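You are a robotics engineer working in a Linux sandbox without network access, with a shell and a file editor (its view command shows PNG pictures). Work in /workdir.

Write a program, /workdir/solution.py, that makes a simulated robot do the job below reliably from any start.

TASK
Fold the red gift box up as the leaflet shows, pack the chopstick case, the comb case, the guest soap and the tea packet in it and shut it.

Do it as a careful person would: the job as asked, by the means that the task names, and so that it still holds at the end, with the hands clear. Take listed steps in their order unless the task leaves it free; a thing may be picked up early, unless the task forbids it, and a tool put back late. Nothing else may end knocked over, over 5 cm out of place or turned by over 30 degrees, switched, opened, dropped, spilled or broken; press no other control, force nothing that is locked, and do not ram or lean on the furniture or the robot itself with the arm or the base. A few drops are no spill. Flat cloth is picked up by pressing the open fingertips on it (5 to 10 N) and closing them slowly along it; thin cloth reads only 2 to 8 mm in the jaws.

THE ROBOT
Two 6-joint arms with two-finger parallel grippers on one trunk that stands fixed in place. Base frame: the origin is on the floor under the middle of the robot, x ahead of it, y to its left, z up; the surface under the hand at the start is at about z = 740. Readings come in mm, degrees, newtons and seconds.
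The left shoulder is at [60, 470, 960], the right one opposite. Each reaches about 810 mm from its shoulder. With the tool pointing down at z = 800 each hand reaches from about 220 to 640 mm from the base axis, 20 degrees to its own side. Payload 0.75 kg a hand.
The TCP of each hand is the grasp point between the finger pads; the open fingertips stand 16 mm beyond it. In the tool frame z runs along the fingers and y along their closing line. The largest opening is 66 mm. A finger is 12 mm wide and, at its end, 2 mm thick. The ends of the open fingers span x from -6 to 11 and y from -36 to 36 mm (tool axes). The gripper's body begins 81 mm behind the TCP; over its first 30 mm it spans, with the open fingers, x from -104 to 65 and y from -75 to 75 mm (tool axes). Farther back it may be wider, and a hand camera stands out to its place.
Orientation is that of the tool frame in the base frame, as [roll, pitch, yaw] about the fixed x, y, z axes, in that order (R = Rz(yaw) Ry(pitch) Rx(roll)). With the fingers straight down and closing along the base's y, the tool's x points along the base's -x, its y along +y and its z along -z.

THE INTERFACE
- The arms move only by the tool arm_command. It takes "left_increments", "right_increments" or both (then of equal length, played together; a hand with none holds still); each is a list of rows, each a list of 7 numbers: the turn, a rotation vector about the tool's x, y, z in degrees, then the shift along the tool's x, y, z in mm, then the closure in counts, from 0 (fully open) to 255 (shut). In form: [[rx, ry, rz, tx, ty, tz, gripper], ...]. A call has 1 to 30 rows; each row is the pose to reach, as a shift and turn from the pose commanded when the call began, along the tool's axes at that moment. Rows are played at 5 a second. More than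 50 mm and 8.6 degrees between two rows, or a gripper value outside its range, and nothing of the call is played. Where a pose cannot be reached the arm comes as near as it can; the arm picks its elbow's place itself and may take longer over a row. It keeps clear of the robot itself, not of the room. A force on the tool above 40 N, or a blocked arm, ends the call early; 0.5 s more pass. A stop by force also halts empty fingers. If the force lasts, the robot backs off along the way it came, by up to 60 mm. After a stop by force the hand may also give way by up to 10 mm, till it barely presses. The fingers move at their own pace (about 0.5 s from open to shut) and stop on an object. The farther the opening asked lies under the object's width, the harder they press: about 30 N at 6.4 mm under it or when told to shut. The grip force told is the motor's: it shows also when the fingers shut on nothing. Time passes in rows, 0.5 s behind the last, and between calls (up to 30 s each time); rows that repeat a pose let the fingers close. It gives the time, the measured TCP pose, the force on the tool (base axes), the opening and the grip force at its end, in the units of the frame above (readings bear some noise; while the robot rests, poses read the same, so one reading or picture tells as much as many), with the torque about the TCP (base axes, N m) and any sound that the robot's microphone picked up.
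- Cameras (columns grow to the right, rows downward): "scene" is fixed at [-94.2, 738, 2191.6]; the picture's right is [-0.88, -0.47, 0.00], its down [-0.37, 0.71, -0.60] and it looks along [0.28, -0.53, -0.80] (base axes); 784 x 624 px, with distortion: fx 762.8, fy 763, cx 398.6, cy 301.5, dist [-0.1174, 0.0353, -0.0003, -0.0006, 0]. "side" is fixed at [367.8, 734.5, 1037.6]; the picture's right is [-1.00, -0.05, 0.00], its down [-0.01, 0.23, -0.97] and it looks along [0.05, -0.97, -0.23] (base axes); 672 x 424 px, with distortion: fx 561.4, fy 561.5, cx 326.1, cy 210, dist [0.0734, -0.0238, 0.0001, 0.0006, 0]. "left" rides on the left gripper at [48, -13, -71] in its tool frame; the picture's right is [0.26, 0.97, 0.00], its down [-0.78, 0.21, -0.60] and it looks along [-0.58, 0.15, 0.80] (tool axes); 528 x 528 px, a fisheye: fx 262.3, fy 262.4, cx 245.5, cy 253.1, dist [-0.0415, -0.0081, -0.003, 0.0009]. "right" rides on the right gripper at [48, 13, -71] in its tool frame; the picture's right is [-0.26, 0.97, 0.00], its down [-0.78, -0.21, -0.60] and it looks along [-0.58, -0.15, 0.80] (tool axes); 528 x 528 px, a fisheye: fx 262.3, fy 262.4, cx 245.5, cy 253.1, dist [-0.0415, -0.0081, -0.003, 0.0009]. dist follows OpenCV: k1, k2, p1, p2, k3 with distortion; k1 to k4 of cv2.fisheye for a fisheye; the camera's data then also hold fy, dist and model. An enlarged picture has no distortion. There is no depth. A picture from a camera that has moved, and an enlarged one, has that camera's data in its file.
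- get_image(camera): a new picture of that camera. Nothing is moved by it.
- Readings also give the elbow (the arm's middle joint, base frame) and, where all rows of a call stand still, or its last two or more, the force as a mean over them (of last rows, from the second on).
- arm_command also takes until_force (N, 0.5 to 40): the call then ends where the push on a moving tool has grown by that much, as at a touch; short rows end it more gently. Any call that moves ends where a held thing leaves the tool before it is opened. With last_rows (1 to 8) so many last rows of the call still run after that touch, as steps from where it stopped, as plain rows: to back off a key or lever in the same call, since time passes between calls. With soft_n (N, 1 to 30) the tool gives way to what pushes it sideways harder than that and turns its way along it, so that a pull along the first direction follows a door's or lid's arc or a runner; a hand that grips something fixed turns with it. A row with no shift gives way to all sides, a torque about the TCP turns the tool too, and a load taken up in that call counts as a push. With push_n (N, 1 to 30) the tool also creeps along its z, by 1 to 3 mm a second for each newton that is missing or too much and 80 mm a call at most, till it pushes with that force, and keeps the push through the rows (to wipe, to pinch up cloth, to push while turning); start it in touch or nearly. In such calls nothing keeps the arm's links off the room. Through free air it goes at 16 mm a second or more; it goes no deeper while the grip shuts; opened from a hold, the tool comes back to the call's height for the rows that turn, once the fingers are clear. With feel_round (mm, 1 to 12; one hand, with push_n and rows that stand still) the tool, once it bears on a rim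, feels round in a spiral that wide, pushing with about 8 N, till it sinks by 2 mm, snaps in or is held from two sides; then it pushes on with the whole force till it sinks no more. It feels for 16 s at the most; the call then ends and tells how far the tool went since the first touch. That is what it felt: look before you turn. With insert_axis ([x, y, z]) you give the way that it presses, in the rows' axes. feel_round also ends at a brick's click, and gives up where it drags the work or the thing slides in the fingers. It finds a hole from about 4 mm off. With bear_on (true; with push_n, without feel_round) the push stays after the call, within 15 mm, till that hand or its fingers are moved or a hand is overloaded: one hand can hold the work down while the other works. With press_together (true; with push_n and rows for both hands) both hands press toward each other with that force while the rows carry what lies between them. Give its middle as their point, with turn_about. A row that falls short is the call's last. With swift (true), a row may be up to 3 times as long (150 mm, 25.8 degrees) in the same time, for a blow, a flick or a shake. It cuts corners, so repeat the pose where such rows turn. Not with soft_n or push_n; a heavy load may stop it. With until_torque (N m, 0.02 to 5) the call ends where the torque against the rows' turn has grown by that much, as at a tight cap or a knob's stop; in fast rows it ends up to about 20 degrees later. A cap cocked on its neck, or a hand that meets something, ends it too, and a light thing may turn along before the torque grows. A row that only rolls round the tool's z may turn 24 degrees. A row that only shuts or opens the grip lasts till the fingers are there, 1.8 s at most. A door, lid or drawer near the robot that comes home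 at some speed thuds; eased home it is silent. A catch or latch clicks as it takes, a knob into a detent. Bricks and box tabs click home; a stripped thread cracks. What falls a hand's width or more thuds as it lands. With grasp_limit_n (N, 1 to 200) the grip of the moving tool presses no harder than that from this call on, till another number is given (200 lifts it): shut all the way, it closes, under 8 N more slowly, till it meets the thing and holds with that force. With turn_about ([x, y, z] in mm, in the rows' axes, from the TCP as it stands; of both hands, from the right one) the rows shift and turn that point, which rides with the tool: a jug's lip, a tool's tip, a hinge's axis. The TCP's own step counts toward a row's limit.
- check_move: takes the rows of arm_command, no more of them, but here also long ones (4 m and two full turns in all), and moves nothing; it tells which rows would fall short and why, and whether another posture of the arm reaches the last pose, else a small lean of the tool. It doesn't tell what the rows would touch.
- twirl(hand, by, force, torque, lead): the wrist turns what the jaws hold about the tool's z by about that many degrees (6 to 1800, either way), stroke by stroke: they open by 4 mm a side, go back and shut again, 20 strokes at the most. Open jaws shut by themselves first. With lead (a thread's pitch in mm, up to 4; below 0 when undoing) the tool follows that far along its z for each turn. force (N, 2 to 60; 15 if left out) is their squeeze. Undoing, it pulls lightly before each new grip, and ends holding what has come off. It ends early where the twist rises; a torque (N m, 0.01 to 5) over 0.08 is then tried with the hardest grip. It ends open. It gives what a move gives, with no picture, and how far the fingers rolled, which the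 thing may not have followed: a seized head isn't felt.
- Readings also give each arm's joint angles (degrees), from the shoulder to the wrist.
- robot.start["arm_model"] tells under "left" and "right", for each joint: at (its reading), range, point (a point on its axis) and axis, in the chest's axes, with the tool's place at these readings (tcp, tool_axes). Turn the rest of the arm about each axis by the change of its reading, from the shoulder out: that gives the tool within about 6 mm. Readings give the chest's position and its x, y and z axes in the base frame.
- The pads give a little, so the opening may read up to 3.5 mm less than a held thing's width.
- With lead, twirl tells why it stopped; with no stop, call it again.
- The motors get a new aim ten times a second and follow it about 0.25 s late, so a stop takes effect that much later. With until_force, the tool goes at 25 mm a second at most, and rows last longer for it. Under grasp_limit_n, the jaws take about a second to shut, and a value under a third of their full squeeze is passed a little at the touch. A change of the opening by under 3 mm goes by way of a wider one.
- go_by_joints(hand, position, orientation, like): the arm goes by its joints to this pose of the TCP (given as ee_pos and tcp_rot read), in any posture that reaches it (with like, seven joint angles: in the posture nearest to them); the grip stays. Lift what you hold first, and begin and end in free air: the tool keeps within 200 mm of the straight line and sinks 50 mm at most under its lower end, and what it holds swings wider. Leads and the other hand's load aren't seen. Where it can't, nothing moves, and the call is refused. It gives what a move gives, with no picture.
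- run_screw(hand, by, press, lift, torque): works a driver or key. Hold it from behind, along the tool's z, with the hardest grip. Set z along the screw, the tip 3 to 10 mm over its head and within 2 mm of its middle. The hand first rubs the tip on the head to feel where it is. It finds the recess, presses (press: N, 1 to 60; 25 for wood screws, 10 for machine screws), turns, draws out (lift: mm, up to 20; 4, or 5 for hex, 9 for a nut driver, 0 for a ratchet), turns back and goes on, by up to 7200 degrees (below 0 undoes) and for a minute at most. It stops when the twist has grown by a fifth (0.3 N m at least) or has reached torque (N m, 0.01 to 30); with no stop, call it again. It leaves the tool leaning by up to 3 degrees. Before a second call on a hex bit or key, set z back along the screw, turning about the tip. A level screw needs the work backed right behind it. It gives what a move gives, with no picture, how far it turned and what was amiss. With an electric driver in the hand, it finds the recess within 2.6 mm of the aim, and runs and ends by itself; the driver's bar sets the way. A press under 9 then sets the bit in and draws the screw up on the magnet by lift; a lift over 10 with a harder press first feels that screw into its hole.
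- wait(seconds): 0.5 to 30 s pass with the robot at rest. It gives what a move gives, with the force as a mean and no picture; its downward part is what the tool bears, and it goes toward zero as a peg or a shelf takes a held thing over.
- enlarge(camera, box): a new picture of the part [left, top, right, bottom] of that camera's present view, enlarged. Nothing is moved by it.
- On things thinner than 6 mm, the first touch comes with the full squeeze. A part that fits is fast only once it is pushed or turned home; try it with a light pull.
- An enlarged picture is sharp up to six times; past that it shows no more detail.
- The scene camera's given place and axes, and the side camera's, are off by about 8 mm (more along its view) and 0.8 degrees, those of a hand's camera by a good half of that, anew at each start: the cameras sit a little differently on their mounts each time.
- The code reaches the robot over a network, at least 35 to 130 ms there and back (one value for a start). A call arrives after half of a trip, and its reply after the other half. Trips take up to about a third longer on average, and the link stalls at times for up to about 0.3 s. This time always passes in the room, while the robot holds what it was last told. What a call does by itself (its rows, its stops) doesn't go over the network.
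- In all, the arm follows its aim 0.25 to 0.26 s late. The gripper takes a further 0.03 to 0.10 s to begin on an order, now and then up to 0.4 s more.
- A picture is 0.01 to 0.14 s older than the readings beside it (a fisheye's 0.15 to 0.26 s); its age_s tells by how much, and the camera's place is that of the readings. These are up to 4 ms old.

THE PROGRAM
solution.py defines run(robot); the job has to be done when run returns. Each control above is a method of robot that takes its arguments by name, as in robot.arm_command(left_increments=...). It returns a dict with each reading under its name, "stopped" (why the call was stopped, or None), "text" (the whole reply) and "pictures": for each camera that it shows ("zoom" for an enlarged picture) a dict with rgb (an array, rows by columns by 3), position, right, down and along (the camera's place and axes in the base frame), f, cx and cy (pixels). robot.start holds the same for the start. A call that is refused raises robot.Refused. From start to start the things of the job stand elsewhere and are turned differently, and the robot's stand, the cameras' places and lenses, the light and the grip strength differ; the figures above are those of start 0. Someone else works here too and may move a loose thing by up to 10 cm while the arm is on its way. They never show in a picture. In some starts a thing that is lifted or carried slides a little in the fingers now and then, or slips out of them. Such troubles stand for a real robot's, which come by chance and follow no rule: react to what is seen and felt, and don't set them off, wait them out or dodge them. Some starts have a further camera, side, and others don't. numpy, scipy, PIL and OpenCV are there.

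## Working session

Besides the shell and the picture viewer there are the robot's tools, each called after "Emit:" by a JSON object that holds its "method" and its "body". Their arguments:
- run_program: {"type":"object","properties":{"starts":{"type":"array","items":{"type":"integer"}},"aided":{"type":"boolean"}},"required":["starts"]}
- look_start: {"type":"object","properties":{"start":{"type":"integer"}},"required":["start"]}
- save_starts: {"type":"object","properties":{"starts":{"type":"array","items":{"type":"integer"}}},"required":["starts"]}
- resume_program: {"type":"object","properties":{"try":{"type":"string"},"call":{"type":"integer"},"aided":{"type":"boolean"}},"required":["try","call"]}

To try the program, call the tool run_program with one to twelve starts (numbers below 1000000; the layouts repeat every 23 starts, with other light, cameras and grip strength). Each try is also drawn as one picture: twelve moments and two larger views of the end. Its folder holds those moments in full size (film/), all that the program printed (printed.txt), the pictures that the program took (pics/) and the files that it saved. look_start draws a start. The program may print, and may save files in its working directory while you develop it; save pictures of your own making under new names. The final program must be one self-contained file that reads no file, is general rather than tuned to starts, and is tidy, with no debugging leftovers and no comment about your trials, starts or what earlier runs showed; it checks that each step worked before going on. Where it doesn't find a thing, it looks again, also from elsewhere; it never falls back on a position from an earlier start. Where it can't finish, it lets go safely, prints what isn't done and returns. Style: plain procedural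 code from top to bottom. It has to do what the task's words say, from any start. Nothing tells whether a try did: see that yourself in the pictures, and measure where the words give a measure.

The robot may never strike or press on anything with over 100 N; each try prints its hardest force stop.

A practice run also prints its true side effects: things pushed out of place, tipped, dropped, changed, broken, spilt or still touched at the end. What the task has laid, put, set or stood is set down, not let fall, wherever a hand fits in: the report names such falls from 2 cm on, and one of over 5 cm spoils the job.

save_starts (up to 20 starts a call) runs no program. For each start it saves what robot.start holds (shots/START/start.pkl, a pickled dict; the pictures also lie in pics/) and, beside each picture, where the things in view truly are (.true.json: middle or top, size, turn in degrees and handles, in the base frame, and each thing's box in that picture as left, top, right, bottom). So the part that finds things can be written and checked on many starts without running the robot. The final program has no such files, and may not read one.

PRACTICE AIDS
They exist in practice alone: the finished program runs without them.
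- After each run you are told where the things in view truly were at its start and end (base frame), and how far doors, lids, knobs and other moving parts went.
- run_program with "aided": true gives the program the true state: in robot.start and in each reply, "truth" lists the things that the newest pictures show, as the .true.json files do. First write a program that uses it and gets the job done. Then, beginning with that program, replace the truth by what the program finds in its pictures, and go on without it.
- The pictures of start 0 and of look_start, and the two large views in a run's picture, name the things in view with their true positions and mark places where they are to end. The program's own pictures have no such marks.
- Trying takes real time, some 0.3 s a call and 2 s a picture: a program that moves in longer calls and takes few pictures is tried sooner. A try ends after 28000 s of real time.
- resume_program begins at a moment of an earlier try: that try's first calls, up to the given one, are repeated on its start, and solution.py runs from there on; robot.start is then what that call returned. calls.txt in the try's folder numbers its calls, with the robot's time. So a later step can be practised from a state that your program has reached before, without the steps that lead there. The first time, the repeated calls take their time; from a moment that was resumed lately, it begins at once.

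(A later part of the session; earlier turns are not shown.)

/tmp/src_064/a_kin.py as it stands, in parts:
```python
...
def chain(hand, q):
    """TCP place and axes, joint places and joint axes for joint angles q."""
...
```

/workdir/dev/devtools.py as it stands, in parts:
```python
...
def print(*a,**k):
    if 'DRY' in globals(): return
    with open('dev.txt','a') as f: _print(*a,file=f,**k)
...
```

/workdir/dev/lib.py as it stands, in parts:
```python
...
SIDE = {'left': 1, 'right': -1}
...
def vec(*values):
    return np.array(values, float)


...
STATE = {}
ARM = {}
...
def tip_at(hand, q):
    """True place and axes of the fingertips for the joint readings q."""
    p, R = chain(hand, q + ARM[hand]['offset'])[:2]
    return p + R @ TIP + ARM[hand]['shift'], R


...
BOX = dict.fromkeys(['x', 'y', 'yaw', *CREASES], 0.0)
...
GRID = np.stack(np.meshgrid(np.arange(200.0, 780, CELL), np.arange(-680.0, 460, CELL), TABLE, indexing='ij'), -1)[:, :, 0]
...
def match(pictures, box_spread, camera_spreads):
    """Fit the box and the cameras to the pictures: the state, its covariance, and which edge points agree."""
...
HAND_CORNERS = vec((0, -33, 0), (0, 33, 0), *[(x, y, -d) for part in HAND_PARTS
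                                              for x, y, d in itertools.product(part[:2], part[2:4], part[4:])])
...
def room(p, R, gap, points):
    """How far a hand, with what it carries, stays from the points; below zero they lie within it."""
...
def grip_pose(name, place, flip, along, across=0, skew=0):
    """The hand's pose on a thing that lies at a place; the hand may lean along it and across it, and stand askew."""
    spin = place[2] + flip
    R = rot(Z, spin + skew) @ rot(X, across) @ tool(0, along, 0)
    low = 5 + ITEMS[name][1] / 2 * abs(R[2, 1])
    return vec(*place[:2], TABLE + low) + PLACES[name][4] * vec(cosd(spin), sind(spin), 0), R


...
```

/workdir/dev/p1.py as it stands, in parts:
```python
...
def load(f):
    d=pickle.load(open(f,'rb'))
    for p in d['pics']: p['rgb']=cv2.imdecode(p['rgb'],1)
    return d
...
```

View /workdir/pics/v.png

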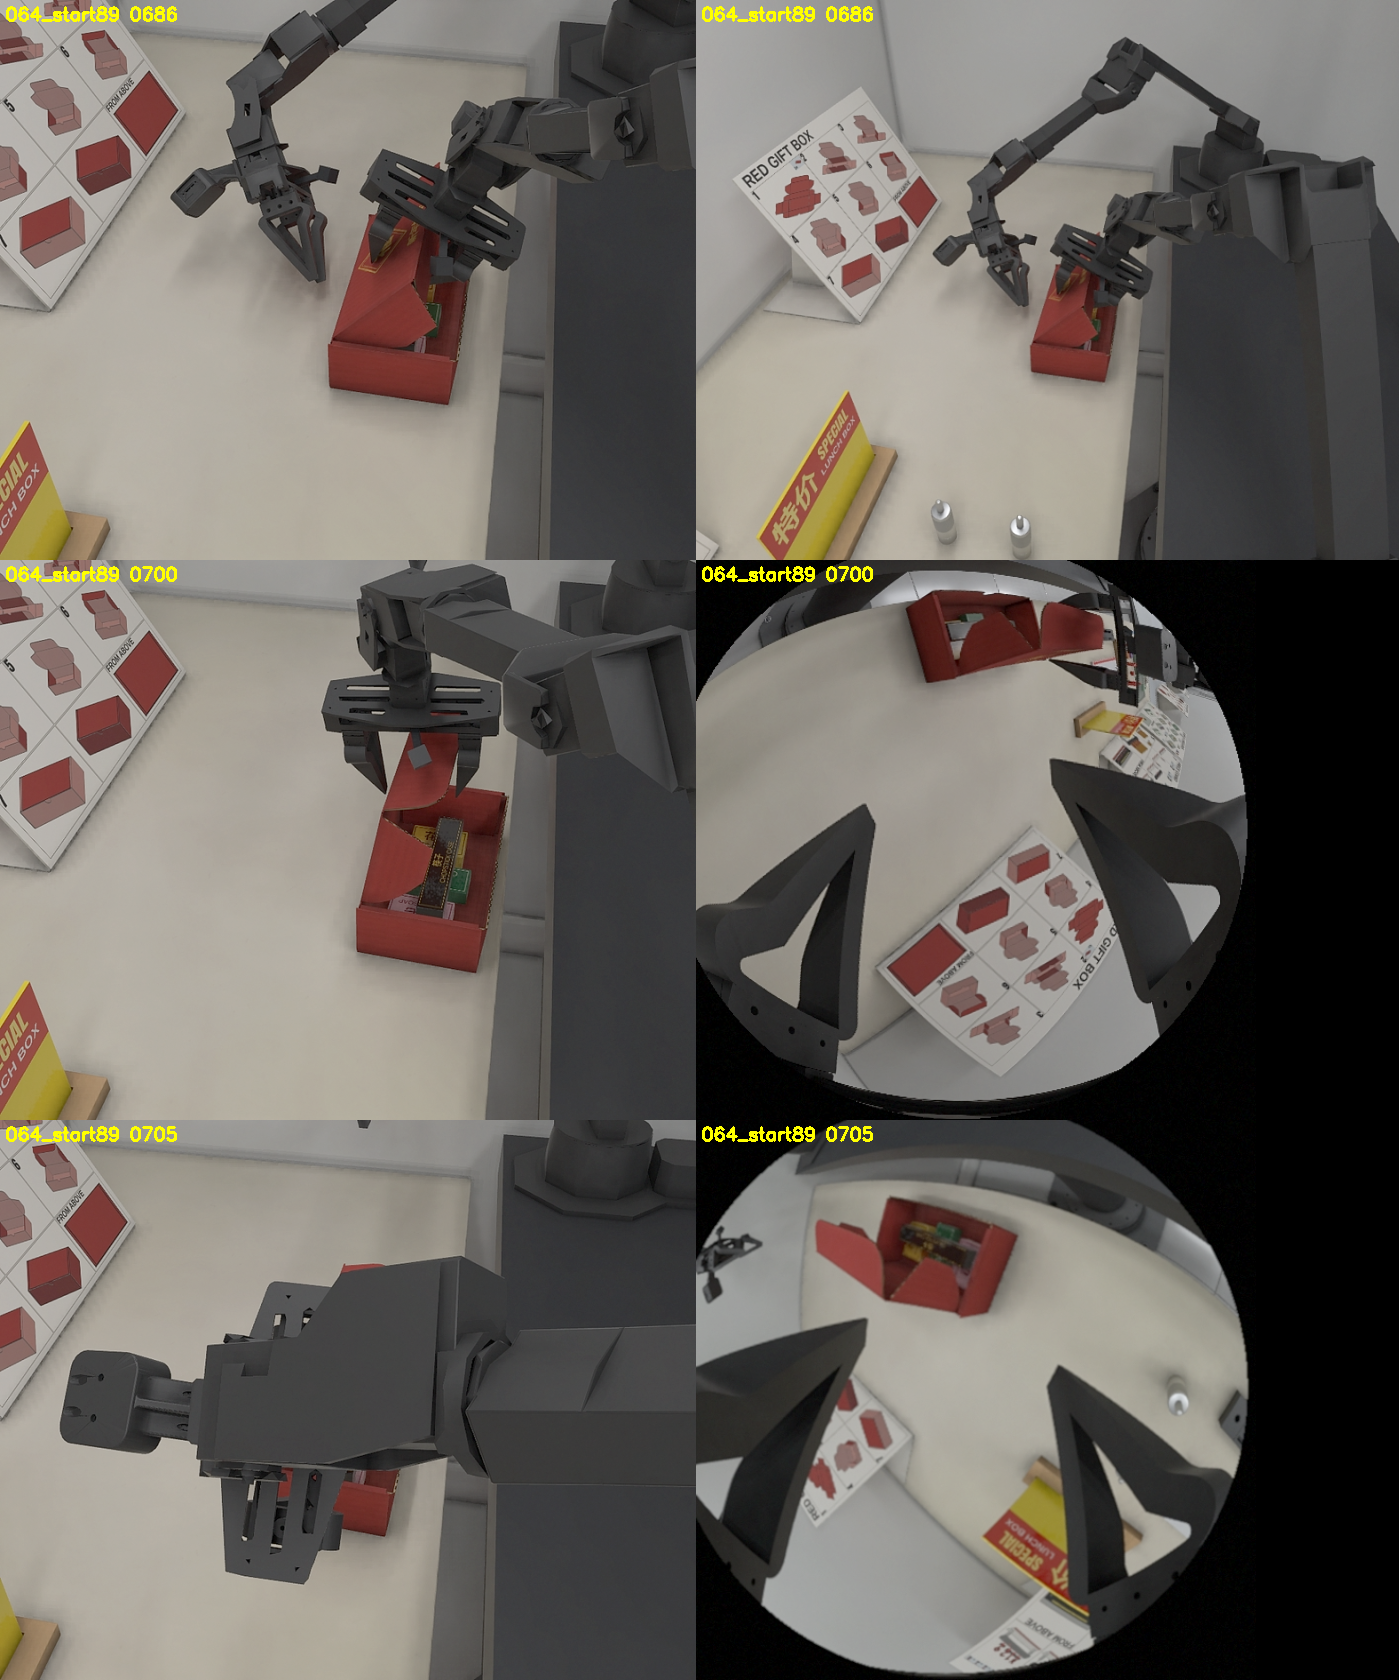

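```bash
cd /workdir && cat > dev/lifts.py <<'E'
import sys,re,glob
for d in sorted(sum([glob.glob('runs/'+p) for p in sys.argv[2:]],[])):
    L=open(d+'/dev.txt').read().split('\n')
    ks=[i for i,l in enumerate(L) if '] -125 -2 ' in l]
    for i in ks:
        m=[l for l in L[i:i+30] if re.match(r'\s+\[\d+\] (-?\d+ -?\d+) \[',l)][:17]
        side='L' if 'Louter' in m[0] else 'R'
        if side not in sys.argv[1]: continue
        out=[]
        for l in m:
            g=re.match(r'\s+\[\d+\] (.*?) \[(.*?)\] F \[(.*?)\].*outer=([-\d.]+).*top=([-\d.]+).*inner=([-\d.]+)',l)
            if not g: continue
            p=[float(x) for x in g[2].split()]
            out.append('%.0f,%.0f|%.0f,%.0f'%(abs(p[1]),p[2],float(g[4]),float(g[5])))
        print(d[5:].replace('_start',':'),side,' '.join(out[k] for k in (1,3,5,6,7,8,9,10,11,12,13,14,16) if k<len(out)))
E
python3 dev/lifts.py R '061*' '064*'; python3 dev/lifts.py L '064*'
```

```text
061:69 R 185,2|0,0 193,8|0,1 188,16|0,1 186,22|4,2 183,27|6,4 180,34|9,8 175,44|12,11 168,54|14,15 160,63|15,26 150,67|13,43 150,58|11,50 140,55|11,65 187,38|1,30
061:70 R 185,2|0,0 193,8|0,1 188,17|0,1 186,20|3,2 184,26|5,5 180,34|7,9 175,44|10,12 167,53|10,21 158,62|10,33 148,66|8,49 151,58|7,53 138,55|6,72 187,39|1,33
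061:71 R 185,2|0,0 193,8|0,1 188,16|0,1 187,21|3,2 184,27|5,6 179,35|7,10 174,45|11,12 168,54|13,16 160,61|10,31 148,66|8,50 151,57|7,54 139,56|6,70 187,39|1,32
061:72 R 185,2|0,0 192,8|0,1 188,16|0,1 186,22|3,3 183,28|6,6 179,36|9,9 173,45|11,13 165,56|13,20 158,64|14,30 148,67|12,46 151,56|10,51 139,55|8,70 188,38|1,32
061:74 R 185,2|0,0 193,9|0,1 188,17|0,1 186,21|3,2 183,27|4,7 179,35|7,10 174,45|10,13 164,55|9,26 156,64|11,35 148,65|9,50 152,56|7,54 138,54|6,72 186,39|1,33
061:75 R 185,1|0,0 192,8|0,1 188,16|0,1 186,21|3,2 184,26|5,5 180,34|8,9 175,44|11,12 168,54|13,18 158,64|14,29 149,66|12,45 151,57|10,51 140,55|8,68 188,39|1,31
061:76 R 185,2|0,1 192,8|0,1 188,16|1,1 186,21|3,3 183,27|6,5 179,35|9,8 174,45|12,12 168,54|14,16 157,63|13,31 148,66|12,46 150,56|10,51 139,54|11,67 187,37|1,30
061:78 R 185,2|0,0 193,8|0,1 189,17|0,1 186,21|3,2 184,26|4,6 179,35|7,10 174,44|9,14 165,55|11,22 156,64|11,34 147,66|9,49 151,57|8,53 138,55|7,71 188,39|1,33
061:80 R 185,1|0,1 194,8|0,1 188,16|0,1 187,20|3,2 183,27|5,6 179,35|7,10 174,46|12,12 168,55|14,16 158,65|15,28 149,66|12,47 152,57|10,50 140,56|10,68 189,37|1,31
064:81 R 186,2|0,1 192,9|0,1 189,17|0,1 187,20|3,2 184,26|4,5 180,33|7,9 174,44|10,13 167,54|11,20 159,63|12,31 150,67|10,47 150,57|8,55 139,54|7,71 186,39|1,33
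064:82 R 185,3|0,1 194,8|0,1 188,16|0,1 186,22|2,3 184,28|4,6 179,36|8,10 174,45|10,13 166,56|11,23 157,64|12,33 148,66|9,50 152,56|7,54 138,55|7,72 187,39|1,33
064:83 R 185,2|0,0 192,7|0,1 188,16|0,1 186,20|3,2 184,26|5,6 180,34|7,9 175,43|10,12 168,54|13,17 158,63|11,32 149,67|10,47 151,58|8,53 139,55|6,71 186,37|1,33
064:84 R 185,1|0,1 193,9|0,1 188,16|0,1 186,21|3,2 184,27|5,6 180,34|7,10 174,45|11,12 168,55|14,16 159,64|13,28 150,66|10,46 151,57|8,52 139,54|7,69 187,39|1,32
064:85 R 186,3|0,1 193,8|0,1 190,17|0,1 187,21|2,2 184,27|4,6 180,34|6,10 175,45|11,13 166,56|12,20 158,66|14,31 148,65|11,49 152,54|9,52 139,54|10,70 187,37|1,32
064:86 R 186,2|0,1 192,7|0,1 189,17|1,1 185,21|4,3 182,28|7,6 178,36|11,8 173,46|16,11 167,55|19,13 158,66|22,19 149,66|27,24 153,57|21,32 140,54|32,32 187,38|11,14
064:86 R 180,2|2,14 193,8|6,14 183,17|7,14 182,22|7,14 179,28|7,14 176,36|11,14 171,46|16,16 165,54|20,18 156,65|24,23 149,66|27,28 152,56|25,30 139,55|33,31 187,40|12,14
064:86 R 185,3|2,14 193,9|7,14 183,17|7,14 183,22|7,14 179,28|7,14 176,36|11,14 172,45|15,16 165,55|18,20 156,64|23,24 149,65|27,28 152,56|26,28 139,55|34,29 187,40|12,14
064:86 R 181,2|2,14 192,8|7,14 187,17|7,14 183,22|7,14 179,28|7,14 177,35|10,14 172,45|14,16 165,55|17,20 158,63|23,23 149,64|25,29 153,56|24,30 141,54|32,30 188,39|12,15
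064:87 R 186,3|-0,0 192,7|0,1 189,18|0,1 187,21|2,2 185,26|5,4 181,34|7,8 176,44|10,12 169,53|10,20 159,63|10,33 150,65|9,47 150,57|8,54 139,55|8,70 187,38|1,32
064:88 R 185,2|0,0 193,7|0,1 188,17|0,1 186,20|2,2 183,26|4,6 179,34|6,10 174,44|10,12 167,54|12,19 158,63|12,31 148,67|10,47 151,57|8,52 139,56|6,70 188,38|1,32
064:89 R 185,2|0,0 194,8|0,1 187,17|0,1 185,22|4,2 182,27|6,5 178,36|10,8 173,45|13,10 168,54|15,14 158,62|13,30 147,66|12,47 152,55|9,51 140,56|11,65 189,38|1,30
064:90 R 185,2|0,1 192,8|0,1 188,16|0,1 186,22|3,3 183,27|5,6 179,36|9,9 173,46|14,11 166,55|13,19 156,64|13,32 148,67|11,46 151,57|9,52 140,56|8,68 187,39|1,31
064:91 R 185,2|0,1 193,8|0,1 188,17|0,1 186,21|3,2 183,27|5,6 179,35|8,9 174,45|12,12 167,54|12,19 158,64|14,29 148,66|12,46 152,56|10,50 139,54|9,68 187,38|1,31
064:96 R 185,2|0,1 193,8|0,1 188,16|0,1 186,21|3,2 183,27|6,5 179,35|8,9 174,44|11,12 167,55|13,18 158,63|13,30 150,66|11,44 152,57|9,49 139,55|8,68 188,39|1,31
064:81 L 185,1|0,-1 192,8|0,1 192,16|0,1 187,22|3,2 184,27|5,5 180,35|8,8 174,46|12,12 168,55|14,15 158,64|12,31 149,67|10,48 151,56|8,53 139,57|9,68 188,40|1,31
064:82 L 189,1|0,-1 193,6|1,1 192,16|1,1 186,21|4,2 183,28|6,5 179,36|10,8 174,46|14,10 167,55|14,15 159,64|14,26 150,67|10,44 152,56|8,49 139,56|9,65 188,37|1,29
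064:83 L 192,1|0,-1 192,8|0,1 195,16|0,1 187,21|2,2 185,27|4,6 180,35|6,9 175,44|10,12 168,53|10,20 158,62|9,35 149,65|8,50 151,57|7,54 141,55|6,70 187,38|1,32
064:84 L 185,1|0,-1 192,7|0,1 192,16|0,1 186,23|3,3 183,29|6,5 179,37|10,8 174,46|12,11 167,55|13,17 158,65|12,30 148,68|10,47 151,56|8,52 138,56|8,69 188,37|1,32
064:85 L 186,2|0,-1 194,6|1,1 192,17|0,1 186,20|3,2 183,28|5,5 180,36|10,7 175,45|12,11 167,55|12,18 159,64|13,28 148,67|10,46 151,56|9,51 140,56|10,65 187,39|1,30
064:87 L 189,2|0,-1 193,8|0,1 194,17|0,1 187,20|3,1 184,27|5,5 180,34|8,8 175,45|10,12 168,53|10,20 159,63|11,31 149,66|9,47 151,56|8,53 140,55|7,69 187,37|1,32
064:88 L 188,1|0,-1 191,8|0,1 193,16|0,1 187,20|3,2 184,26|4,5 180,34|8,8 176,44|10,12 168,54|11,21 159,63|11,31 149,66|9,48 151,56|8,53 139,55|6,71 186,38|1,33
064:89 L 186,1|0,-1 191,6|1,1 188,16|1,1 187,21|3,3 183,29|5,7 179,37|10,8 174,47|14,11 166,55|12,21 158,64|15,29 149,68|13,44 151,58|10,51 137,56|10,69 186,40|1,32
064:90 L 187,-1|0,-1 194,7|1,0 190,14|1,0 186,18|3,1 183,26|7,4 179,35|10,6 175,44|13,9 169,53|14,14 160,63|15,26 150,66|11,46 151,57|10,52 141,55|10,65 187,39|1,30
064:91 L 185,1|0,-1 192,7|0,1 192,16|0,1 186,21|4,2 183,27|6,5 180,36|10,7 174,45|12,11 167,54|12,19 158,64|14,30 149,67|12,44 152,55|10,49 138,55|10,68 188,37|1,31
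064:96 L 190,1|0,-1 192,7|0,1 192,16|0,1 187,21|3,2 184,27|6,5 180,34|8,8 175,43|11,12 167,53|11,20 158,62|11,32 149,66|10,46 152,55|9,51 138,55|8,69 187,39|1,31
```

```bash
cd /workdir && sed -n '/CHECKPOINT pack_things/,$p' runs/064_start83/dev.txt | grep -v -E "MOVED.*post" | sed -E 's/\.0,/,/g; s/ +/ /g' | cut -c1-220 | sed -n '1,60p' | grep -A22 "plan comb" | head -34; grep -E "find comb" runs/064_start83/dev.txt | head -3; ls runs/064_start83/item*|tail -12
```

```text
 plan comb case [ 286. -520.5 75. ] (('right', (180, 0, -8)), array([338. , -28.5, 746.5]))
 [477] find comb case 1 pics 0.64 0.99 [ 288. -520.5 75.5] err [ 1. -0.8 -0.1]
STOPPED 478 stopped in row 3 (right hand): the force on the tool passed its limit at 40 N (the readings are from after the stop); the commanded pose is now the measured one
trouble with the comb case: stopped in row 3 (right hand): the force on the tool passed its limit at 40 N (the readings are from after the stop); the commanded pose is now the measured one
 [485] find comb case 2 pics 0.70 0.92 [ 285.5 -522. 74.5] err [-1.1 1.2 -1.1]
 plan comb case [ 285.5 -522. 74.5] (('right', (180, 0, -8)), array([338. , -28.5, 746.5]))
 [488] find comb case 1 pics 0.64 0.98 [ 288.5 -520.5 75.5] err [ 1.1 -1.3 -0.1]
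STOPPED 489 stopped in row 3 (right hand): the force on the tool passed its limit at 40 N (the readings are from after the stop); the commanded pose is now the measured one
trouble with the comb case: stopped in row 3 (right hand): the force on the tool passed its limit at 40 N (the readings are from after the stop); the commanded pose is now the measured one
 [496] find comb case 2 pics 0.69 0.96 [ 286. -521.5 76. ] err [-0.4 0.8 0.4]
 plan comb case [ 286. -521.5 76. ] (('right', (180, 0, -8)), array([338. , -28.5, 746.5]))
 [499] find comb case 1 pics 0.65 0.99 [ 288. -521. 75.5] err [ 0.5 -1. -0.1]
STOPPED 500 stopped in row 3 (right hand): the force on the tool passed its limit at 40 N (the readings are from after the stop); the commanded pose is now the measured one
trouble with the comb case: stopped in row 3 (right hand): the force on the tool passed its limit at 40 N (the readings are from after the stop); the commanded pose is now the measured one
 [507] find comb case 2 pics 0.71 0.92 [ 287. -520.5 75.5] err [ 0.8 0.1 -0.1]
 plan comb case [ 287. -520.5 75.5] (('right', (180, 0, -8)), array([338. , -28.5, 746.5]))
 [510] find comb case 1 pics 0.64 0.98 [ 288.5 -520.5 75.5] err [ 1.1 -1.3 -0.1]
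STOPPED 511 stopped in row 3 (right hand): the force on the tool passed its limit at 40 N (the readings are from after the stop); the commanded pose is now the measured one
trouble with the comb case: stopped in row 3 (right hand): the force on the tool passed its limit at 40 N (the readings are from after the stop); the commanded pose is now the measured one
 [518] find comb case 2 pics 0.69 0.93 [ 287. -522. 76.] err [-0.7 -0.2 0.4]
 plan comb case [ 287. -522. 76.] (('right', (180, 0, -8)), array([338. , -28.5, 746.5]))
 [521] find comb case 1 pics 0.65 0.98 [ 288.5 -520.5 75.5] err [ 1.1 -1.3 -0.1]
STOPPED 522 stopped in row 2 (right hand): the force on the tool passed its limit at 40 N (the readings are from after the stop); the commanded pose is now the measured one
trouble with the comb case: stopped in row 2 (right hand): the force on the tool passed its limit at 40 N (the readings are from after the stop); the commanded pose is now the measured one
 [529] find comb case 2 pics 0.70 0.93 [ 286. -521.5 76. ] err [-0.4 0.8 0.4]
 plan comb case [ 286. -521.5 76. ] (('right', (180, 0, -8)), array([338. , -28.5, 746.5]))
 [532] find comb case 1 pics 0.65 0.98 [ 288.5 -520.5 75.5] err [ 1.1 -1.3 -0.1]
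STOPPED 533 stopped in row 2 (right hand): the force on the tool passed its limit at 40 N (the readings are from after the stop); the commanded pose is now the measured one
trouble with the comb case: stopped in row 2 (right hand): the force on the tool passed its limit at 40 N (the readings are from after the stop); the commanded pose is now the measured one
 [540] find comb case 2 pics 0.70 0.94 [ 285.5 -521. 75.5] err [-0.1 1.4 -0.1]
 plan comb case [ 285.5 -521. 75.5] (('right', (180, 0, -8)), array([338. , -28.5, 746.5]))
 [543] find comb case 1 pics 0.64 0.99 [ 288. -520.5 75.5] err [ 1. -0.8 -0.1]
STOPPED 544 stopped in row 2 (right hand): the force on the tool passed its limit at 40 N (the readings are from after the stop); the commanded pose is now the measured one
trouble with the comb case: stopped in row 2 (right hand): the force on the tool passed its limit at 40 N (the readings are from after the stop); the commanded pose is now the measured one
  [91] find comb case 7 pics 0.75 0.98 [ 286.  -520.5   75. ] err [ 0.5  1.1 -0.6]
  [477] find comb case 1 pics 0.64 0.99 [ 288.  -520.5   75.5] err [ 1.  -0.8 -0.1]
  [485] find comb case 2 pics 0.70 0.92 [ 285.5 -522.    74.5] err [-1.1  1.2 -1.1]
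runs/064_start83/item_0488.pkl
runs/064_start83/item_0496.pkl
runs/064_start83/item_0499.pkl
runs/064_start83/item_0507.pkl
runs/064_start83/item_0510.pkl
runs/064_start83/item_0518.pkl
runs/064_start83/item_0521.pkl
runs/064_start83/item_0529.pkl
runs/064_start83/item_0532.pkl
runs/064_start83/item_0540.pkl
runs/064_start83/item_0543.pkl
runs/064_start83/item_0551.pkl
```

```bash
cd /workdir && cat src/f_things.py src/a_kin.py; python3 - <<'E'
import sys; sys.path.insert(0,'/workdir/dev'); from p1 import *
with open('runs/064_start83/log.pkl','rb') as f:
    while True:
        try: m,k,d=pickle.load(f)
        except EOFError: break
        if 474<=m<=490: r=d['right']; print(m,k,r['q'],'aim',r['aim'],'F',r['F'],r['T'],chain('right',r['q'])[0])
d=load('runs/064_start83/item_0485.pkl'); e=load('runs/064_start83/item_0488.pkl')
ims=[cv2.resize(p['rgb'],(int(600*p['rgb'].shape[1]/p['rgb'].shape[0]),600))[:,:,::-1] for p in d['pics'][-1:]+e['pics']]
cv2.imwrite('pics/v.png',np.hstack(ims))
E
```

```text
# ---------------------------------------------------------------- the things on the table

# name: length, width, height
ITEMS = {'guest soap': (62, 40, 18), 'tea packet': (58, 42, 18), 'comb case': (85, 36, 16),
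         'chopstick case': (140, 26, 17)}
# name: x, y, yaw of each that lies on the table
LYING = {}


def colours(picture):
    """Masks of the pixels that look like the bare table and like each of the things to pack."""
    if 'colours' not in picture:
        f = np.log(cv2.GaussianBlur(picture['rgb'].astype(np.float32), (0, 0), 0.8) + 3)
        f = np.stack([f[..., 1], f[..., 0] - f[..., 1], f[..., 2] - f[..., 1]], -1)
        table = top_view(picture, f, 0)[10:150:2, 40:340:2].reshape(-1, 3)
        table = table[table[:, 0] > np.percentile(table[table[:, 0] > 0, 0], 90) - 0.3]
        light, red, blue = np.moveaxis(f - np.median(table, axis=0), -1, 0)
        slope = cv2.morphologyEx(light, cv2.MORPH_GRADIENT, np.ones((3, 3)))
        uneven, rimmed = (cv2.morphologyEx(np.uint8(slope > least), cv2.MORPH_CLOSE, np.ones((size, size)))
                          for least, size in ((0.07, 9), (0.15, 25 if picture['camera'] in SIDE else 1)))
        may_be_glare = cv2.erode(rimmed, np.ones((5, 5))) > 0
        masks = {'table': (light > -0.6) & (np.abs(red) < 0.1) & (np.abs(blue) < 0.12) & ~may_be_glare,
                 'bare': (light > -0.6) & (np.abs(red) < 0.07) & (np.abs(blue) < 0.055) & (uneven == 0),
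                 'guest soap': (red > 0.14) & (blue > 0.08) & (blue > 0.25 * red),
                 'tea packet': (blue < -0.5) & (red < 0.55) & (light > -1),
                 'comb case': (red < -0.3) & (blue < 0.1),
                 'chopstick case': (np.abs(red) < 0.4) & ((light < -0.8) | ((blue > 0.12) & (red < 0.05))),
                 'card': (red > 0.55) & (np.abs(blue) < 0.4)}
        seen = ~ARM[picture['camera']]['blind'] if picture['camera'] in SIDE else True
        picture['colours'] = {name: np.float32(mask & seen) for name, mask in masks.items()}
    return picture['colours']


def footprint(name, place=(0, 0, 0), margin=0):
    """The corners of a lying thing's outline."""
    half = vec(*ITEMS[name][:2]) / 2 + margin
    return vec((1, 1), (-1, 1), (-1, -1), (1, -1)) * half @ rot(Z, place[2])[:2, :2].T + place[:2]


def cover(name, pictures, place):
    """How many pixels of a thing's colour, and how many of the table's or the card's, it would cover at a place."""
    corners = np.vstack([np.c_[footprint(name, place), [TABLE + z] * 4] for z in (0, ITEMS[name][2])])
    total = np.zeros(3)
    for picture in pictures:
        hull = cv2.convexHull(np.float32(project(picture, corners)))[:, 0]
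        low, high = np.int32(np.clip([hull.min(0), hull.max(0) + 2], 0, picture['rgb'].shape[1::-1]))
        if np.all(high > low):
            mask = np.zeros((high - low)[::-1], np.uint8)
            cv2.fillConvexPoly(mask, np.int32(16 * (hull - low)), 1, shift=4)
            total += [(colours(picture)[n][low[1]:high[1], low[0]:high[0]] * mask).sum() for n in (name, 'table', 'card')]
    return total


def find_item(name, pictures, near=None, strict=True):
    """Where a thing lies, as x, y, yaw, searched for everywhere or near a place; None if it does not show."""
    shown, bare = (np.sum([top_view(p, sum(colours(p)[n] for n in names), ITEMS[name][2] / 2) for p in pictures], 0)
                   for names in ([name], ['table', 'card']))
    allowed = (GRID[..., 0] > 230) & (near is None or np.linalg.norm(GRID[..., :2] - near[:2], axis=2) < 150)
    score, *place = best_place((shown - bare) / (shown + bare + 0.2), [(-1, footprint(name, margin=9)), (1, footprint(name))],
                               range(0, 180, 10), allowed)
    place = vec(*place)
    for step in (4, 4, 2, 2, 1, 1, 0.5):
        for axis in np.eye(3):
            place = max((place + k * step * axis for k in (0, -1, 1)), key=lambda option: cover(name, pictures, option) @ (1, -1, -1))
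    pixels = cover(name, pictures, place)
    found_item(name, pictures, score, pixels[0] / (pixels.sum() + 1), place)  #dev
    least = 0.2 if not strict else 0.38 if name == 'chopstick case' else 0.56
    return place if score > least and pixels[0] > pixels[1:].sum() else None


def note_moves(pictures):
    """Where the pictures show the bare table in a thing's place, find where it has got to."""
    for name, place in LYING.items():
        own, table, _ = cover(name, pictures, place)
        found = find_item(name, pictures, place, strict=False) if table > own + 300 else None
        if found is not None:
            LYING[name] = found


def survey(pictures):
    """Find what stands on the table: the space above which no picture shows the bare table or the blank."""
    heights = np.arange(8, 230, 12)
    points = GRID[12::2, ::2, None] + heights[:, None] * Z
    bare, seen = np.zeros(points.shape[:3]), np.zeros(points.shape[:3])
    R, t = rim_frames(BOX)
    for picture in pictures:
        blank = silhouette(picture, np.einsum('nij,nj->ni', R, RIM_CORNER) + t, picture['pose'], 1)
        free = np.maximum(colours(picture)['bare'], cv2.dilate(colours(picture)['card'] * blank, np.ones((9, 9))))
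        visible = np.float32(~ARM[picture['camera']]['blind']) if picture['camera'] in SIDE else np.ones_like(free)
        pixels = project(picture, points.reshape(len(points), -1, 3)).astype(np.float32)
        for total, values in ((bare, free), (seen, visible)):
            total += cv2.remap(values, pixels[..., 0], pixels[..., 1], cv2.INTER_NEAREST).reshape(total.shape)
    solid = np.logical_and.accumulate(bare <= 0.15 * seen, axis=2)
    for name, place in LYING.items():
        solid[distance_to(name, place, points[:, :, 0]) < np.where(solid[:, :, 4], 9, 20)] = False
    STATE['solid'] = points[solid & ~binary_erosion(solid, border_value=1)]


def distance_to(name, place, points):
    """How far points lie from a lying thing, seen from above."""
    local = (points[..., :2] - place[:2]) @ rot(Z, place[2])[:2, :2]
    return np.linalg.norm(np.maximum(np.abs(local) - vec(*ITEMS[name][:2]) / 2, 0), axis=-1)
import itertools
import re

import numpy as np
import cv2
from scipy.ndimage import binary_erosion, map_coordinates
from scipy.optimize import least_squares
from scipy.spatial.transform import Rotation

# ---------------------------------------------------------------- geometry

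X, Y, Z = np.eye(3)
TABLE, TABLE_EDGE = 740.0, 212
SIDE = {'left': 1, 'right': -1}
OTHER = {'left': 'right', 'right': 'left'}
TIP = np.array([3.1, 0.0, 16.0])
FLANGE = np.array([[0, 0, 1], [0, 1, 0], [-1, 0, 0.0]])
LINKS = np.array([[0, 0, 0], [59.55, 0, 300], [200, 0, 0], [100, 0, 0], [104.7, 0, 0], [95, 0, 0]])
LIMITS = np.array([[-175, 175], [-104, 70], [2, 178], [-175, 175], [-105, 126], [-175, 175.0]])


class Failed(Exception):
    """A step that could not be done."""


class Stopped(Failed):
    """A move that the robot ended early."""


def vec(*values):
    return np.array(values, float)


def cosd(degrees):
    return np.cos(np.radians(degrees))


def sind(degrees):
    return np.sin(np.radians(degrees))


def unit(v):
    return v / (np.linalg.norm(v) + 1e-12)


def rot(axis, degrees):
    a = np.radians(degrees)
    x, y, z = axis
    k = np.array([[0, -z, y], [z, 0, -x], [-y, x, 0.0]])
    return np.eye(3) + np.sin(a) * k + (1 - np.cos(a)) * k @ k


def turn(rotvec):
    return rot(unit(np.asarray(rotvec, float)), np.linalg.norm(rotvec))


def turn_vector(R):
    return Rotation.from_matrix(R).as_rotvec(degrees=True)


def tool(azimuth, tilt, spin):
    """Fingers down, spun about the vertical, then the wrist leaned by tilt toward the azimuth."""
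    a = np.radians(azimuth)
    return rot((-np.sin(a), np.cos(a), 0), tilt) @ rot(Z, spin) @ np.diag([-1.0, 1, -1])


def drop(R):
    """How far the lowest corner of the shut fingertips lies under their middle."""
    return 5 * abs(R[2, 0]) + 1.5 * abs(R[2, 1])


def chain(hand, q):
    """TCP place and axes, joint places and joint axes for joint angles q."""
    p, R, points, axes = vec(60, 470 * SIDE[hand], 960), np.eye(3), [], []
    for axis, angle, link in zip((Z, Y, Y, X, Y, X), q - vec(0, 0, 90, 0, 0, 0), LINKS):
        points.append(p)
        axes.append(R @ axis)
        R = R @ rot(axis, angle)
        p = p + R @ link
    return p, R @ FLANGE, np.array(points), np.array(axes)


def solve_joints(hand, p, R, near):
    """Joint angles that put the TCP at p with axes R, or None when out of reach."""
    w = p - 199.7 * R[:, 2] - vec(60, 470 * SIDE[hand], 960)
    upper, d = np.hypot(59.55, 300), np.linalg.norm(w)
    if d > upper + 299:
        return None
    bend = np.degrees(np.arctan2(300, 59.55))
    waist = np.degrees(np.arctan2(w[1], w[0]))
    shoulder = bend - np.degrees(np.arctan2(w[2], np.hypot(w[0], w[1]))
                                 + np.arccos((upper ** 2 + d * d - 9e4) / (2 * upper * d)))
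    elbow = 270 - bend - np.degrees(np.arccos((upper ** 2 + 9e4 - d * d) / (600 * upper)))
    M = (rot(Z, waist) @ rot(Y, shoulder + elbow - 90)).T @ R @ FLANGE.T
    a, b, c = np.degrees([np.arctan2(M[1, 0], -M[2, 0]), np.arccos(np.clip(M[0, 0], -1, 1)),
                          np.arctan2(M[0, 1], M[0, 2])])
    options = [vec(waist, shoulder, elbow, a, b, c),
               vec(waist, shoulder, elbow, a % 360 - 180, -b, c % 360 - 180)]
    return min(options, key=lambda q: np.abs(q - near)[3:5].sum())


def gravity_torque(hand, q):
    p, R, points, axes = chain(hand, q)
    masses = ((1, points[1] + 0.69 * (points[2] - points[1]), 0.79),
              (2, points[2] + 0.52 * (points[3] - points[2]), 0.32),
              (3, (points[3] + points[4]) / 2, 0.41), (5, p + R @ vec(-12, 0, -108), 0.81))
    torque = np.zeros(6)
    for last, centre, mass in masses:
        arm = (centre - points[:last + 1]) / 1000
        torque[:last + 1] += 9.81 * mass * (axes[:last + 1, 1] * arm[:, 0] - axes[:last + 1, 0] * arm[:, 1])
    return torque
475 arm_command [-14.7  -3.6 135.5   3.8  56.2  80.7] aim [-17.1  -3.8 135.9   3.2  56.   85.5] F [7.7, 8.9, 0.7] [-0.86, 0.82, 0.89] [ 290.6 -519.2  865.1]
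476 wait [-14.7  -3.6 135.6   3.7  56.2  80.8] aim [-17.1  -3.8 135.9   3.2  56.   85.5] F [6.4, 9.8, 1.8] [-1.05, 0.84, 0.92] [ 290.4 -519.4  865. ]
478 arm_command [-14.6  -1.1 136.6   3.4  53.   84.9] aim [-16.9   8.  139.    3.1  41.1  85.3] F [1.8, -0.8, -5.4] [-0.09, -0.06, 0.01] [ 289.6 -520.   849.6]
479 arm_command [-14.4  -1.2 136.6   3.   53.   85.3] aim [-14.6  -1.1 136.6   3.4  53.   84.9] F [-0.4, -1.2, -6.1] [-0.01, -0.19, -0.03] [ 289.9 -520.5  850.1]
480 arm_command [-14.3  -8.2 129.8   3.6  66.2  85. ] aim [-14.5  -7.8 129.8   3.4  66.5  84.8] F [1.3, 1.4, -6.9] [-0.15, -0.2, 0.04] [ 299.8 -519.4  910.7]
481 arm_command [-15.5 -30.3 129.4   3.5  79.7 -17.8] aim [-15.7 -29.4 129.7   3.5  79.7 -18.2] F [2.4, 0.3, -2.6] [-0.07, -0.29, -0.05] [ 256.3 -512.  1002.1]
482 go_by_joints [-15.7 -30.2 129.4   3.6  79.8 -18.4] aim [-15.7 -29.4 129.7   3.5  79.7 -18.2] F [-1.5, 0.7, -1.2] [-0.17, -0.15, 0.01] [ 256.1 -512.1 1002.2]
483 wait [-15.7 -30.2 129.4   3.6  79.8 -18.3] aim [-15.7 -30.2 129.4   3.6  79.8 -18.4] F [-2.2, 1.4, -1.1] [-0.14, -0.16, -0.01] [ 256.2 -512.1 1002.3]
486 arm_command [-14.6  -3.9 135.3   3.1  56.1  83.9] aim [-17.5  -3.9 136.    3.3  56.   85.6] F [5.1, 12.6, 10.0] [-2.54, 0.59, 0.69] [ 292.5 -521.1  866.9]
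487 wait [-14.6  -3.9 135.4   3.1  56.   83.9] aim [-17.5  -3.9 136.    3.3  56.   85.6] F [4.5, 12.8, 9.9] [-2.4, 0.58, 0.66] [ 292.3 -521.   866.7]
489 arm_command [-14.6  -1.4 136.7   3.2  53.3  85.6] aim [-16.9   8.1 138.9   3.1  41.1  85.4] F [1.2, 0.2, -5.5] [-0.08, -0.09, 0.05] [ 288.6 -520.   850.9]
490 arm_command [-14.6  -1.5 136.7   3.3  53.2  85.5] aim [-14.6  -1.4 136.7   3.2  53.3  85.6] F [2.2, -0.7, -5.3] [-0.05, 0.02, 0.04] [ 289.1 -520.1  851.5]
```

```bash
cd /workdir && cat src/e_calib.py; python3 - <<'E'
import sys; sys.path.insert(0,'/workdir/dev'); from p1 import *
d=pickle.load(open('runs/064_start83/cp_pack_things.pkl','rb')); S=d['STATE']['solid']
for h in SIDE: ARM[h]=d['ARM'][h]
STATE.update(d['STATE']); BOX.update(d['BOX'])
for z in (748,800,860,900,950):
    P=S[(abs(S[:,2]-z)<6)&(S[:,1]<-540)]
    print(z,[(x,int(P[abs(P[:,0]-x)<4][:,1].max(initial=-999))) for x in range(236,420,24)])
q=vec(-14.7,-3.6,135.5,3.8,56.2,80.7); p,R=tip_at('right',q); print(p,(p+HAND_CORNERS@R.T)[np.argsort((HAND_CORNERS@R.T)[:,1])[:5]],room(p,R,58,S))
p,R=grip_pose('comb case',vec(288,-520.5,75.5),180,0,-8); print(p,room(p,R,58,S),room(p+100*Z,R,58,S))
E
```

```text
# ---------------------------------------------------------------- getting ready

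PARK = {'right': vec(250, -400, 985)}
SCENE_SLACK = vec(10, 10, 10, 0.8, 0.8, 0.8)


def left_parks():
    """Places for the left hand, first those at which its arm hides least of the table from the scene camera."""
    eye = camera_pose(STATE['robot'].start['pictures']['scene'])[1]
    rays = GRID[15:150:10, 130:330:10].reshape(-1, 3) - eye
    rays /= np.linalg.norm(rays, axis=1)[:, None]

    def hidden(place):
        joints = chain('left', joints_for('left', place, tool(0, 0, 0)))[2]
        arm = np.linspace(joints, np.vstack([joints[1:], place]), 6).reshape(-1, 1, 3) - eye
        return (np.linalg.norm(np.cross(arm, rays), axis=2).min(0) < 65).sum()

    return sorted((vec(x, y, 985) for x, y in ((280, 420), (480, 480), (400, 830), (240, 860))), key=hidden)


def park(hand):
    p, R = aim(hand)
    move(hand, [(vec(p[0], p[1], max(p[2], 930)), R)], 200)
    swing(hand, PARK[hand], tool(0, 0, 0), OPEN)


def vantage_pose(hand):
    """Where the hand's camera sees the whole box between the open fingers."""
    s = SIDE[hand]
    return vec(BOX['x'] + 10, BOX['y'] + 260 * s, TABLE + 235), tool(90 * s, 42, 0)


def find_blank(slack):
    """Find the flat blank with the scene camera, which may be off by the slack; gives the picture that shows it."""
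    for place in left_parks():
        if not np.array_equal(place, PARK.get('left')):
            PARK['left'] = place
            jump('left', place, tool(0, 0, 0))
        picture = take('scene')
        evidence = top_view(picture, card_evidence(picture), 0)
        BOX.update(zip(BOX, best_place(evidence, [(1, p[3]) for p in PANELS.values()], range(-180, 180, 8))[1:]))
        picture = zoom(at(70, 0, 0), 270)
        x, _, agreed = match([picture], dict(x=20, y=20, yaw=4), [slack])
        if agreed.sum() > 150:
            BOX.update(zip(BOX, x))
            STATE['scene error'] += x[-6:]
            return with_pose(picture, 'scene')
    raise Failed('the flat box is not to be seen')


def fit_arms(hands, seen):
    """Joint offsets, shifts, camera mounts and the blank's place that explain what the hands saw and felt of it."""
    spread = np.r_[30, 30, 1.2, np.tile(vec(0.7, 0.7, 0.7, 4, 4, 4, 7, 7, 1.5, 4, 4, 4, 0.5, 0.5, 0.5), len(hands))]

    def errors(x):
        BOX.update(zip(BOX, seen + x[:3]))
        (B, b), result = frames(BOX)['base'], []
        for hand, values in zip(hands, x[3:].reshape(-1, 15)):
            ARM[hand].update(offset=values[:6], shift=values[6:9], mount=values[9:])
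            for q, R, t, root in ARM[hand]['views']:
                Rm, tm = hand_camera(hand, q)
                result.extend(root @ np.r_[tm - B @ t - b, turn_vector(Rm @ R.T @ B.T)])
            for q in ARM[hand]['touches']:
                p, R = tip_at(hand, q)
                result.append((p[2] - drop(R) - TABLE - CARD) / 0.1)
        return np.r_[result, x / spread]

    start = np.concatenate([box_place() - seen,
                            *[ARM[hand][key] for hand in hands for key in ('offset', 'shift', 'mount')]])
    fit = least_squares(errors, start, loss='soft_l1', f_scale=2, x_scale=spread, ftol=1e-4)
    return np.sqrt(np.mean(errors(fit.x) ** 2))


def viewpoints(hand):
    """Postures for the hand like those it will work in: about the blank, then over its own side of the table."""
    s, poses = SIDE[hand], [vantage_pose(hand)]
    for x, y, z, azimuth, tilt, spin in (
            (330, 30, 900, 130, 25, -30), (400, 0, 860, 170, 35, -10), (330, -10, 830, 110, 35, 20),
            (300, 40, 850, 80, 25, 50), (370, 60, 880, 110, 5, 0), (390, 20, 830, 120, 25, -60),
            (310, 0, 870, 140, 35, -100), (290, -20, 840, 100, 30, -60)):
        p, R = vec(x + 0.5 * (BOX['x'] - 350), s * y + 0.6 * BOX['y'], z), tool(s * azimuth, tilt, s * spin)
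        while joints_for(hand, p, R) is None or joints_for(hand, p, R)[2] < 25:
            p = p + 10 * unit(vec(60, 470 * s, z) - p)
        poses.append((p, R))
    return poses + [(vec(x, 300 * s - 100, 970), tool(0, 0, 0)) for x in (510, 330)]


def calibrate(hand, seen):
    """Look at the flat blank from many postures and learn where the hand truly is; gives the pictures."""
    arm, pictures = ARM[hand], []
    arm.update(views=[], touches=[])
    for pose in viewpoints(hand):
        if pictures:
            move(hand, [pose])
        else:
            swing(hand, *pose, OPEN)
        rest()
        note_rest(hand)
        pictures.append(take(hand))
        slack = vec(10, 10, 10, 4, 4, 4) if arm['views'] else vec(20, 20, 10, 4, 4, 4)
        x, covariance, agreed = match(pictures[-1:], {}, [slack])
        if agreed.sum() > 60 and agreed.mean() > 0.75:
            (R, t), (B, b) = corrected(pictures[-1]['pose'], x[-6:]), frames(BOX)['base']
            root = np.linalg.cholesky(np.linalg.inv(covariance[-6:, -6:] + np.diag(vec(.3, .3, .3, .07, .07, .07) ** 2)))
            arm['views'].append((pictures[-1]['joints'], B.T @ R, B.T @ (t - b), root.T))
            fit_arms([hand], seen)
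    park(hand)
    brightness = np.percentile([p['rgb'][..., 0] / np.percentile(p['rgb'][..., 0], 85) for p in pictures], 75, axis=0)
    arm['blind'] = cv2.dilate(np.uint8(brightness < 0.45), np.ones((7, 7))) > 0
    return pictures


def touch_blank(hand):
    """Feel the height of the blank with the fingertips."""
    s = SIDE[hand]
    R = tool(s * 110, 35 if hand == 'left' else 15, 0)
    swing(hand, at(0, 70 * s, 130), R, SHUT)
    move(hand, [(at(0, 70 * s, 30), R)], 150)
    move(hand, [(at(0, 70 * s, -4), R)], 30)
    ARM[hand]['touches'].append(read_joints(hand))
    move(hand, [(at(0, 70 * s, 60), R)])
    park(hand)


def calibrate_all():
    """Bring both hands and the scene camera into one frame by way of the blank; gives the pictures taken."""
    for _ in range(3):
        find_blank(SCENE_SLACK)
        seen = box_place()
        pictures = calibrate('left', seen) + calibrate('right', seen)
        close_up = find_blank(FIXED)
        moved = np.any(np.abs(box_place() - seen) > (1.5, 1.5, 0.5))
        if moved or min(len(ARM[hand]['views']) for hand in SIDE) < 6:
            continue
        pictures.append(take('scene'))
        for hand in SIDE:
            touch_blank(hand)
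        if fit_arms(list(SIDE), seen) < 2.5:
            STATE['scene error'] += match([close_up], {}, [SCENE_SLACK])[0][-6:]
            for picture in pictures[:-1]:
                picture['pose'] = hand_camera(picture['camera'], picture['joints'])
            with_pose(pictures[-1], 'scene')
            return pictures
    raise Failed('the hands could not take their bearings from the blank')
748 [(236, -632), (260, -632), (284, -632), (308, -632), (332, -632), (356, -632), (380, -632), (404, -632)]
800 [(236, -656), (260, -999), (284, -999), (308, -999), (332, -999), (356, -632), (380, -632), (404, -644)]
860 [(236, -656), (260, -999), (284, -999), (308, -999), (332, -999), (356, -999), (380, -638), (404, -644)]
900 [(236, -999), (260, -999), (284, -999), (308, -999), (332, -999), (356, -999), (380, -638), (404, -644)]
950 [(236, -999), (260, -999), (284, -999), (308, -999), (332, -999), (356, -999), (380, -638), (404, -644)]
[ 287.3 -521.4  848.2] [[ 315.2 -642.6 1001.3]
 [ 309.2 -640.8  956.7]
 [ 270.1 -636.2 1007.6]
 [ 264.1 -634.4  963.1]
 [ 349.5 -568.1 1075.2]] 40.0
[ 285.  -532.1  747.5] 21.663946802167057 40.0
```

View /workdir/pics/v.png

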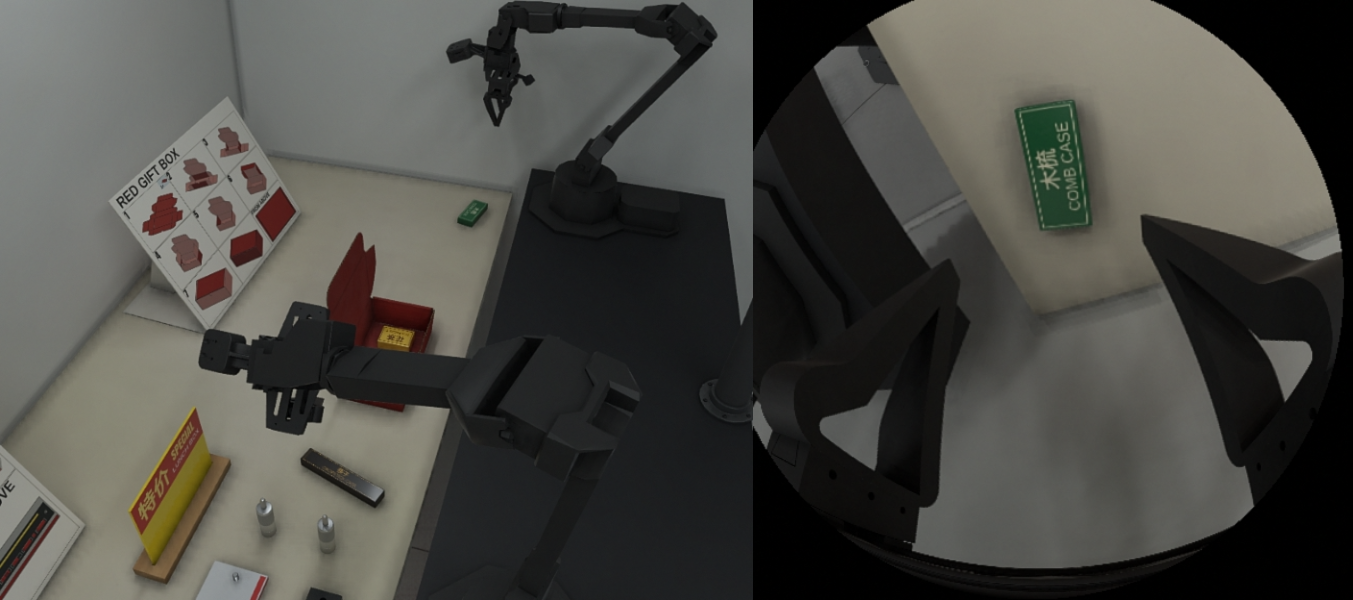

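```bash
cd /workdir && cat > dev/s1.py <<'E'
import sys; sys.path.insert(0,'/workdir/dev'); from p1 import *
for f in sorted(glob.glob('runs/06[14]*/cp_clear_the_way.pkl')):
    S=pickle.load(open(f,'rb'))['STATE']['solid']; P=S[S[:,2]<750]
    ys,n=np.unique(P[:,1],return_counts=True); top=lambda y:S[S[:,1]==y][:,2].max()
    print(f[5:16],[(int(y),int(k)) for y,k in zip(ys,n) if k>35],[int(S[(S[:,1]<-600)&(abs(S[:,0]-x)<4)][:,2].max(initial=0)) for x in (260,320,380,440)])
E
python3 dev/s1.py; python3 -c "
import sys; sys.path.insert(0,'/workdir/dev'); from p1 import *
print(GRID[12::2,::2].shape)"
```

```text
061_start69 [(-674, 38), (-668, 41)] [760, 748, 832, 964]
061_start70 [(-632, 56)] [964, 964, 964, 784]
061_start71 [] [832, 772, 784, 964]
061_start72 [(-656, 49), (-650, 61), (-644, 65), (-638, 62), (-632, 70), (-626, 41), (-614, 37)] [748, 760, 832, 760]
061_start73 [(-632, 57)] [964, 760, 964, 964]
061_start74 [(-632, 40)] [832, 796, 964, 964]
061_start75 [(-632, 64)] [820, 796, 964, 796]
061_start76 [(-626, 40), (-614, 38)] [748, 964, 964, 784]
061_start77 [(-650, 55), (-644, 82), (-638, 76), (-632, 64), (-626, 78)] [748, 760, 772, 760]
061_start78 [(-650, 55), (-644, 85), (-638, 91), (-632, 85), (-626, 82)] [748, 748, 748, 748]
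061_start80 [(-650, 73), (-644, 89), (-638, 86), (-632, 89), (-626, 44), (-620, 42)] [748, 748, 748, 760]
064_start81 [(-626, 44)] [964, 772, 820, 964]
064_start82 [(-650, 48), (-644, 81), (-638, 86), (-632, 75), (-626, 79)] [748, 748, 760, 760]
064_start83 [(-632, 46)] [772, 760, 964, 964]
064_start84 [] [964, 784, 964, 808]
064_start85 [(-680, 39), (-674, 44), (-668, 38), (-662, 42), (-656, 47), (-650, 57), (-644, 57), (-638, 51), (-632, 58), (-626, 51)] [748, 760, 784, 760]
064_start86 [(-626, 41), (-620, 40)] [784, 964, 808, 964]
064_start87 [(-626, 47)] [964, 964, 964, 964]
064_start88 [(-656, 39), (-650, 51), (-644, 61), (-638, 62), (-632, 56), (-626, 79)] [748, 772, 964, 964]
064_start89 [(-626, 48)] [964, 964, 964, 964]
064_start90 [(-644, 51), (-638, 59), (-632, 56), (-626, 69)] [748, 748, 796, 748]
064_start91 [(-680, 41), (-674, 43), (-668, 38), (-662, 43), (-656, 43), (-650, 38), (-644, 38), (-638, 41), (-626, 52)] [772, 784, 772, 772]
064_start96 [(-650, 41), (-644, 41), (-632, 55), (-626, 38)] [748, 748, 796, 760]
(91, 190, 3)
```

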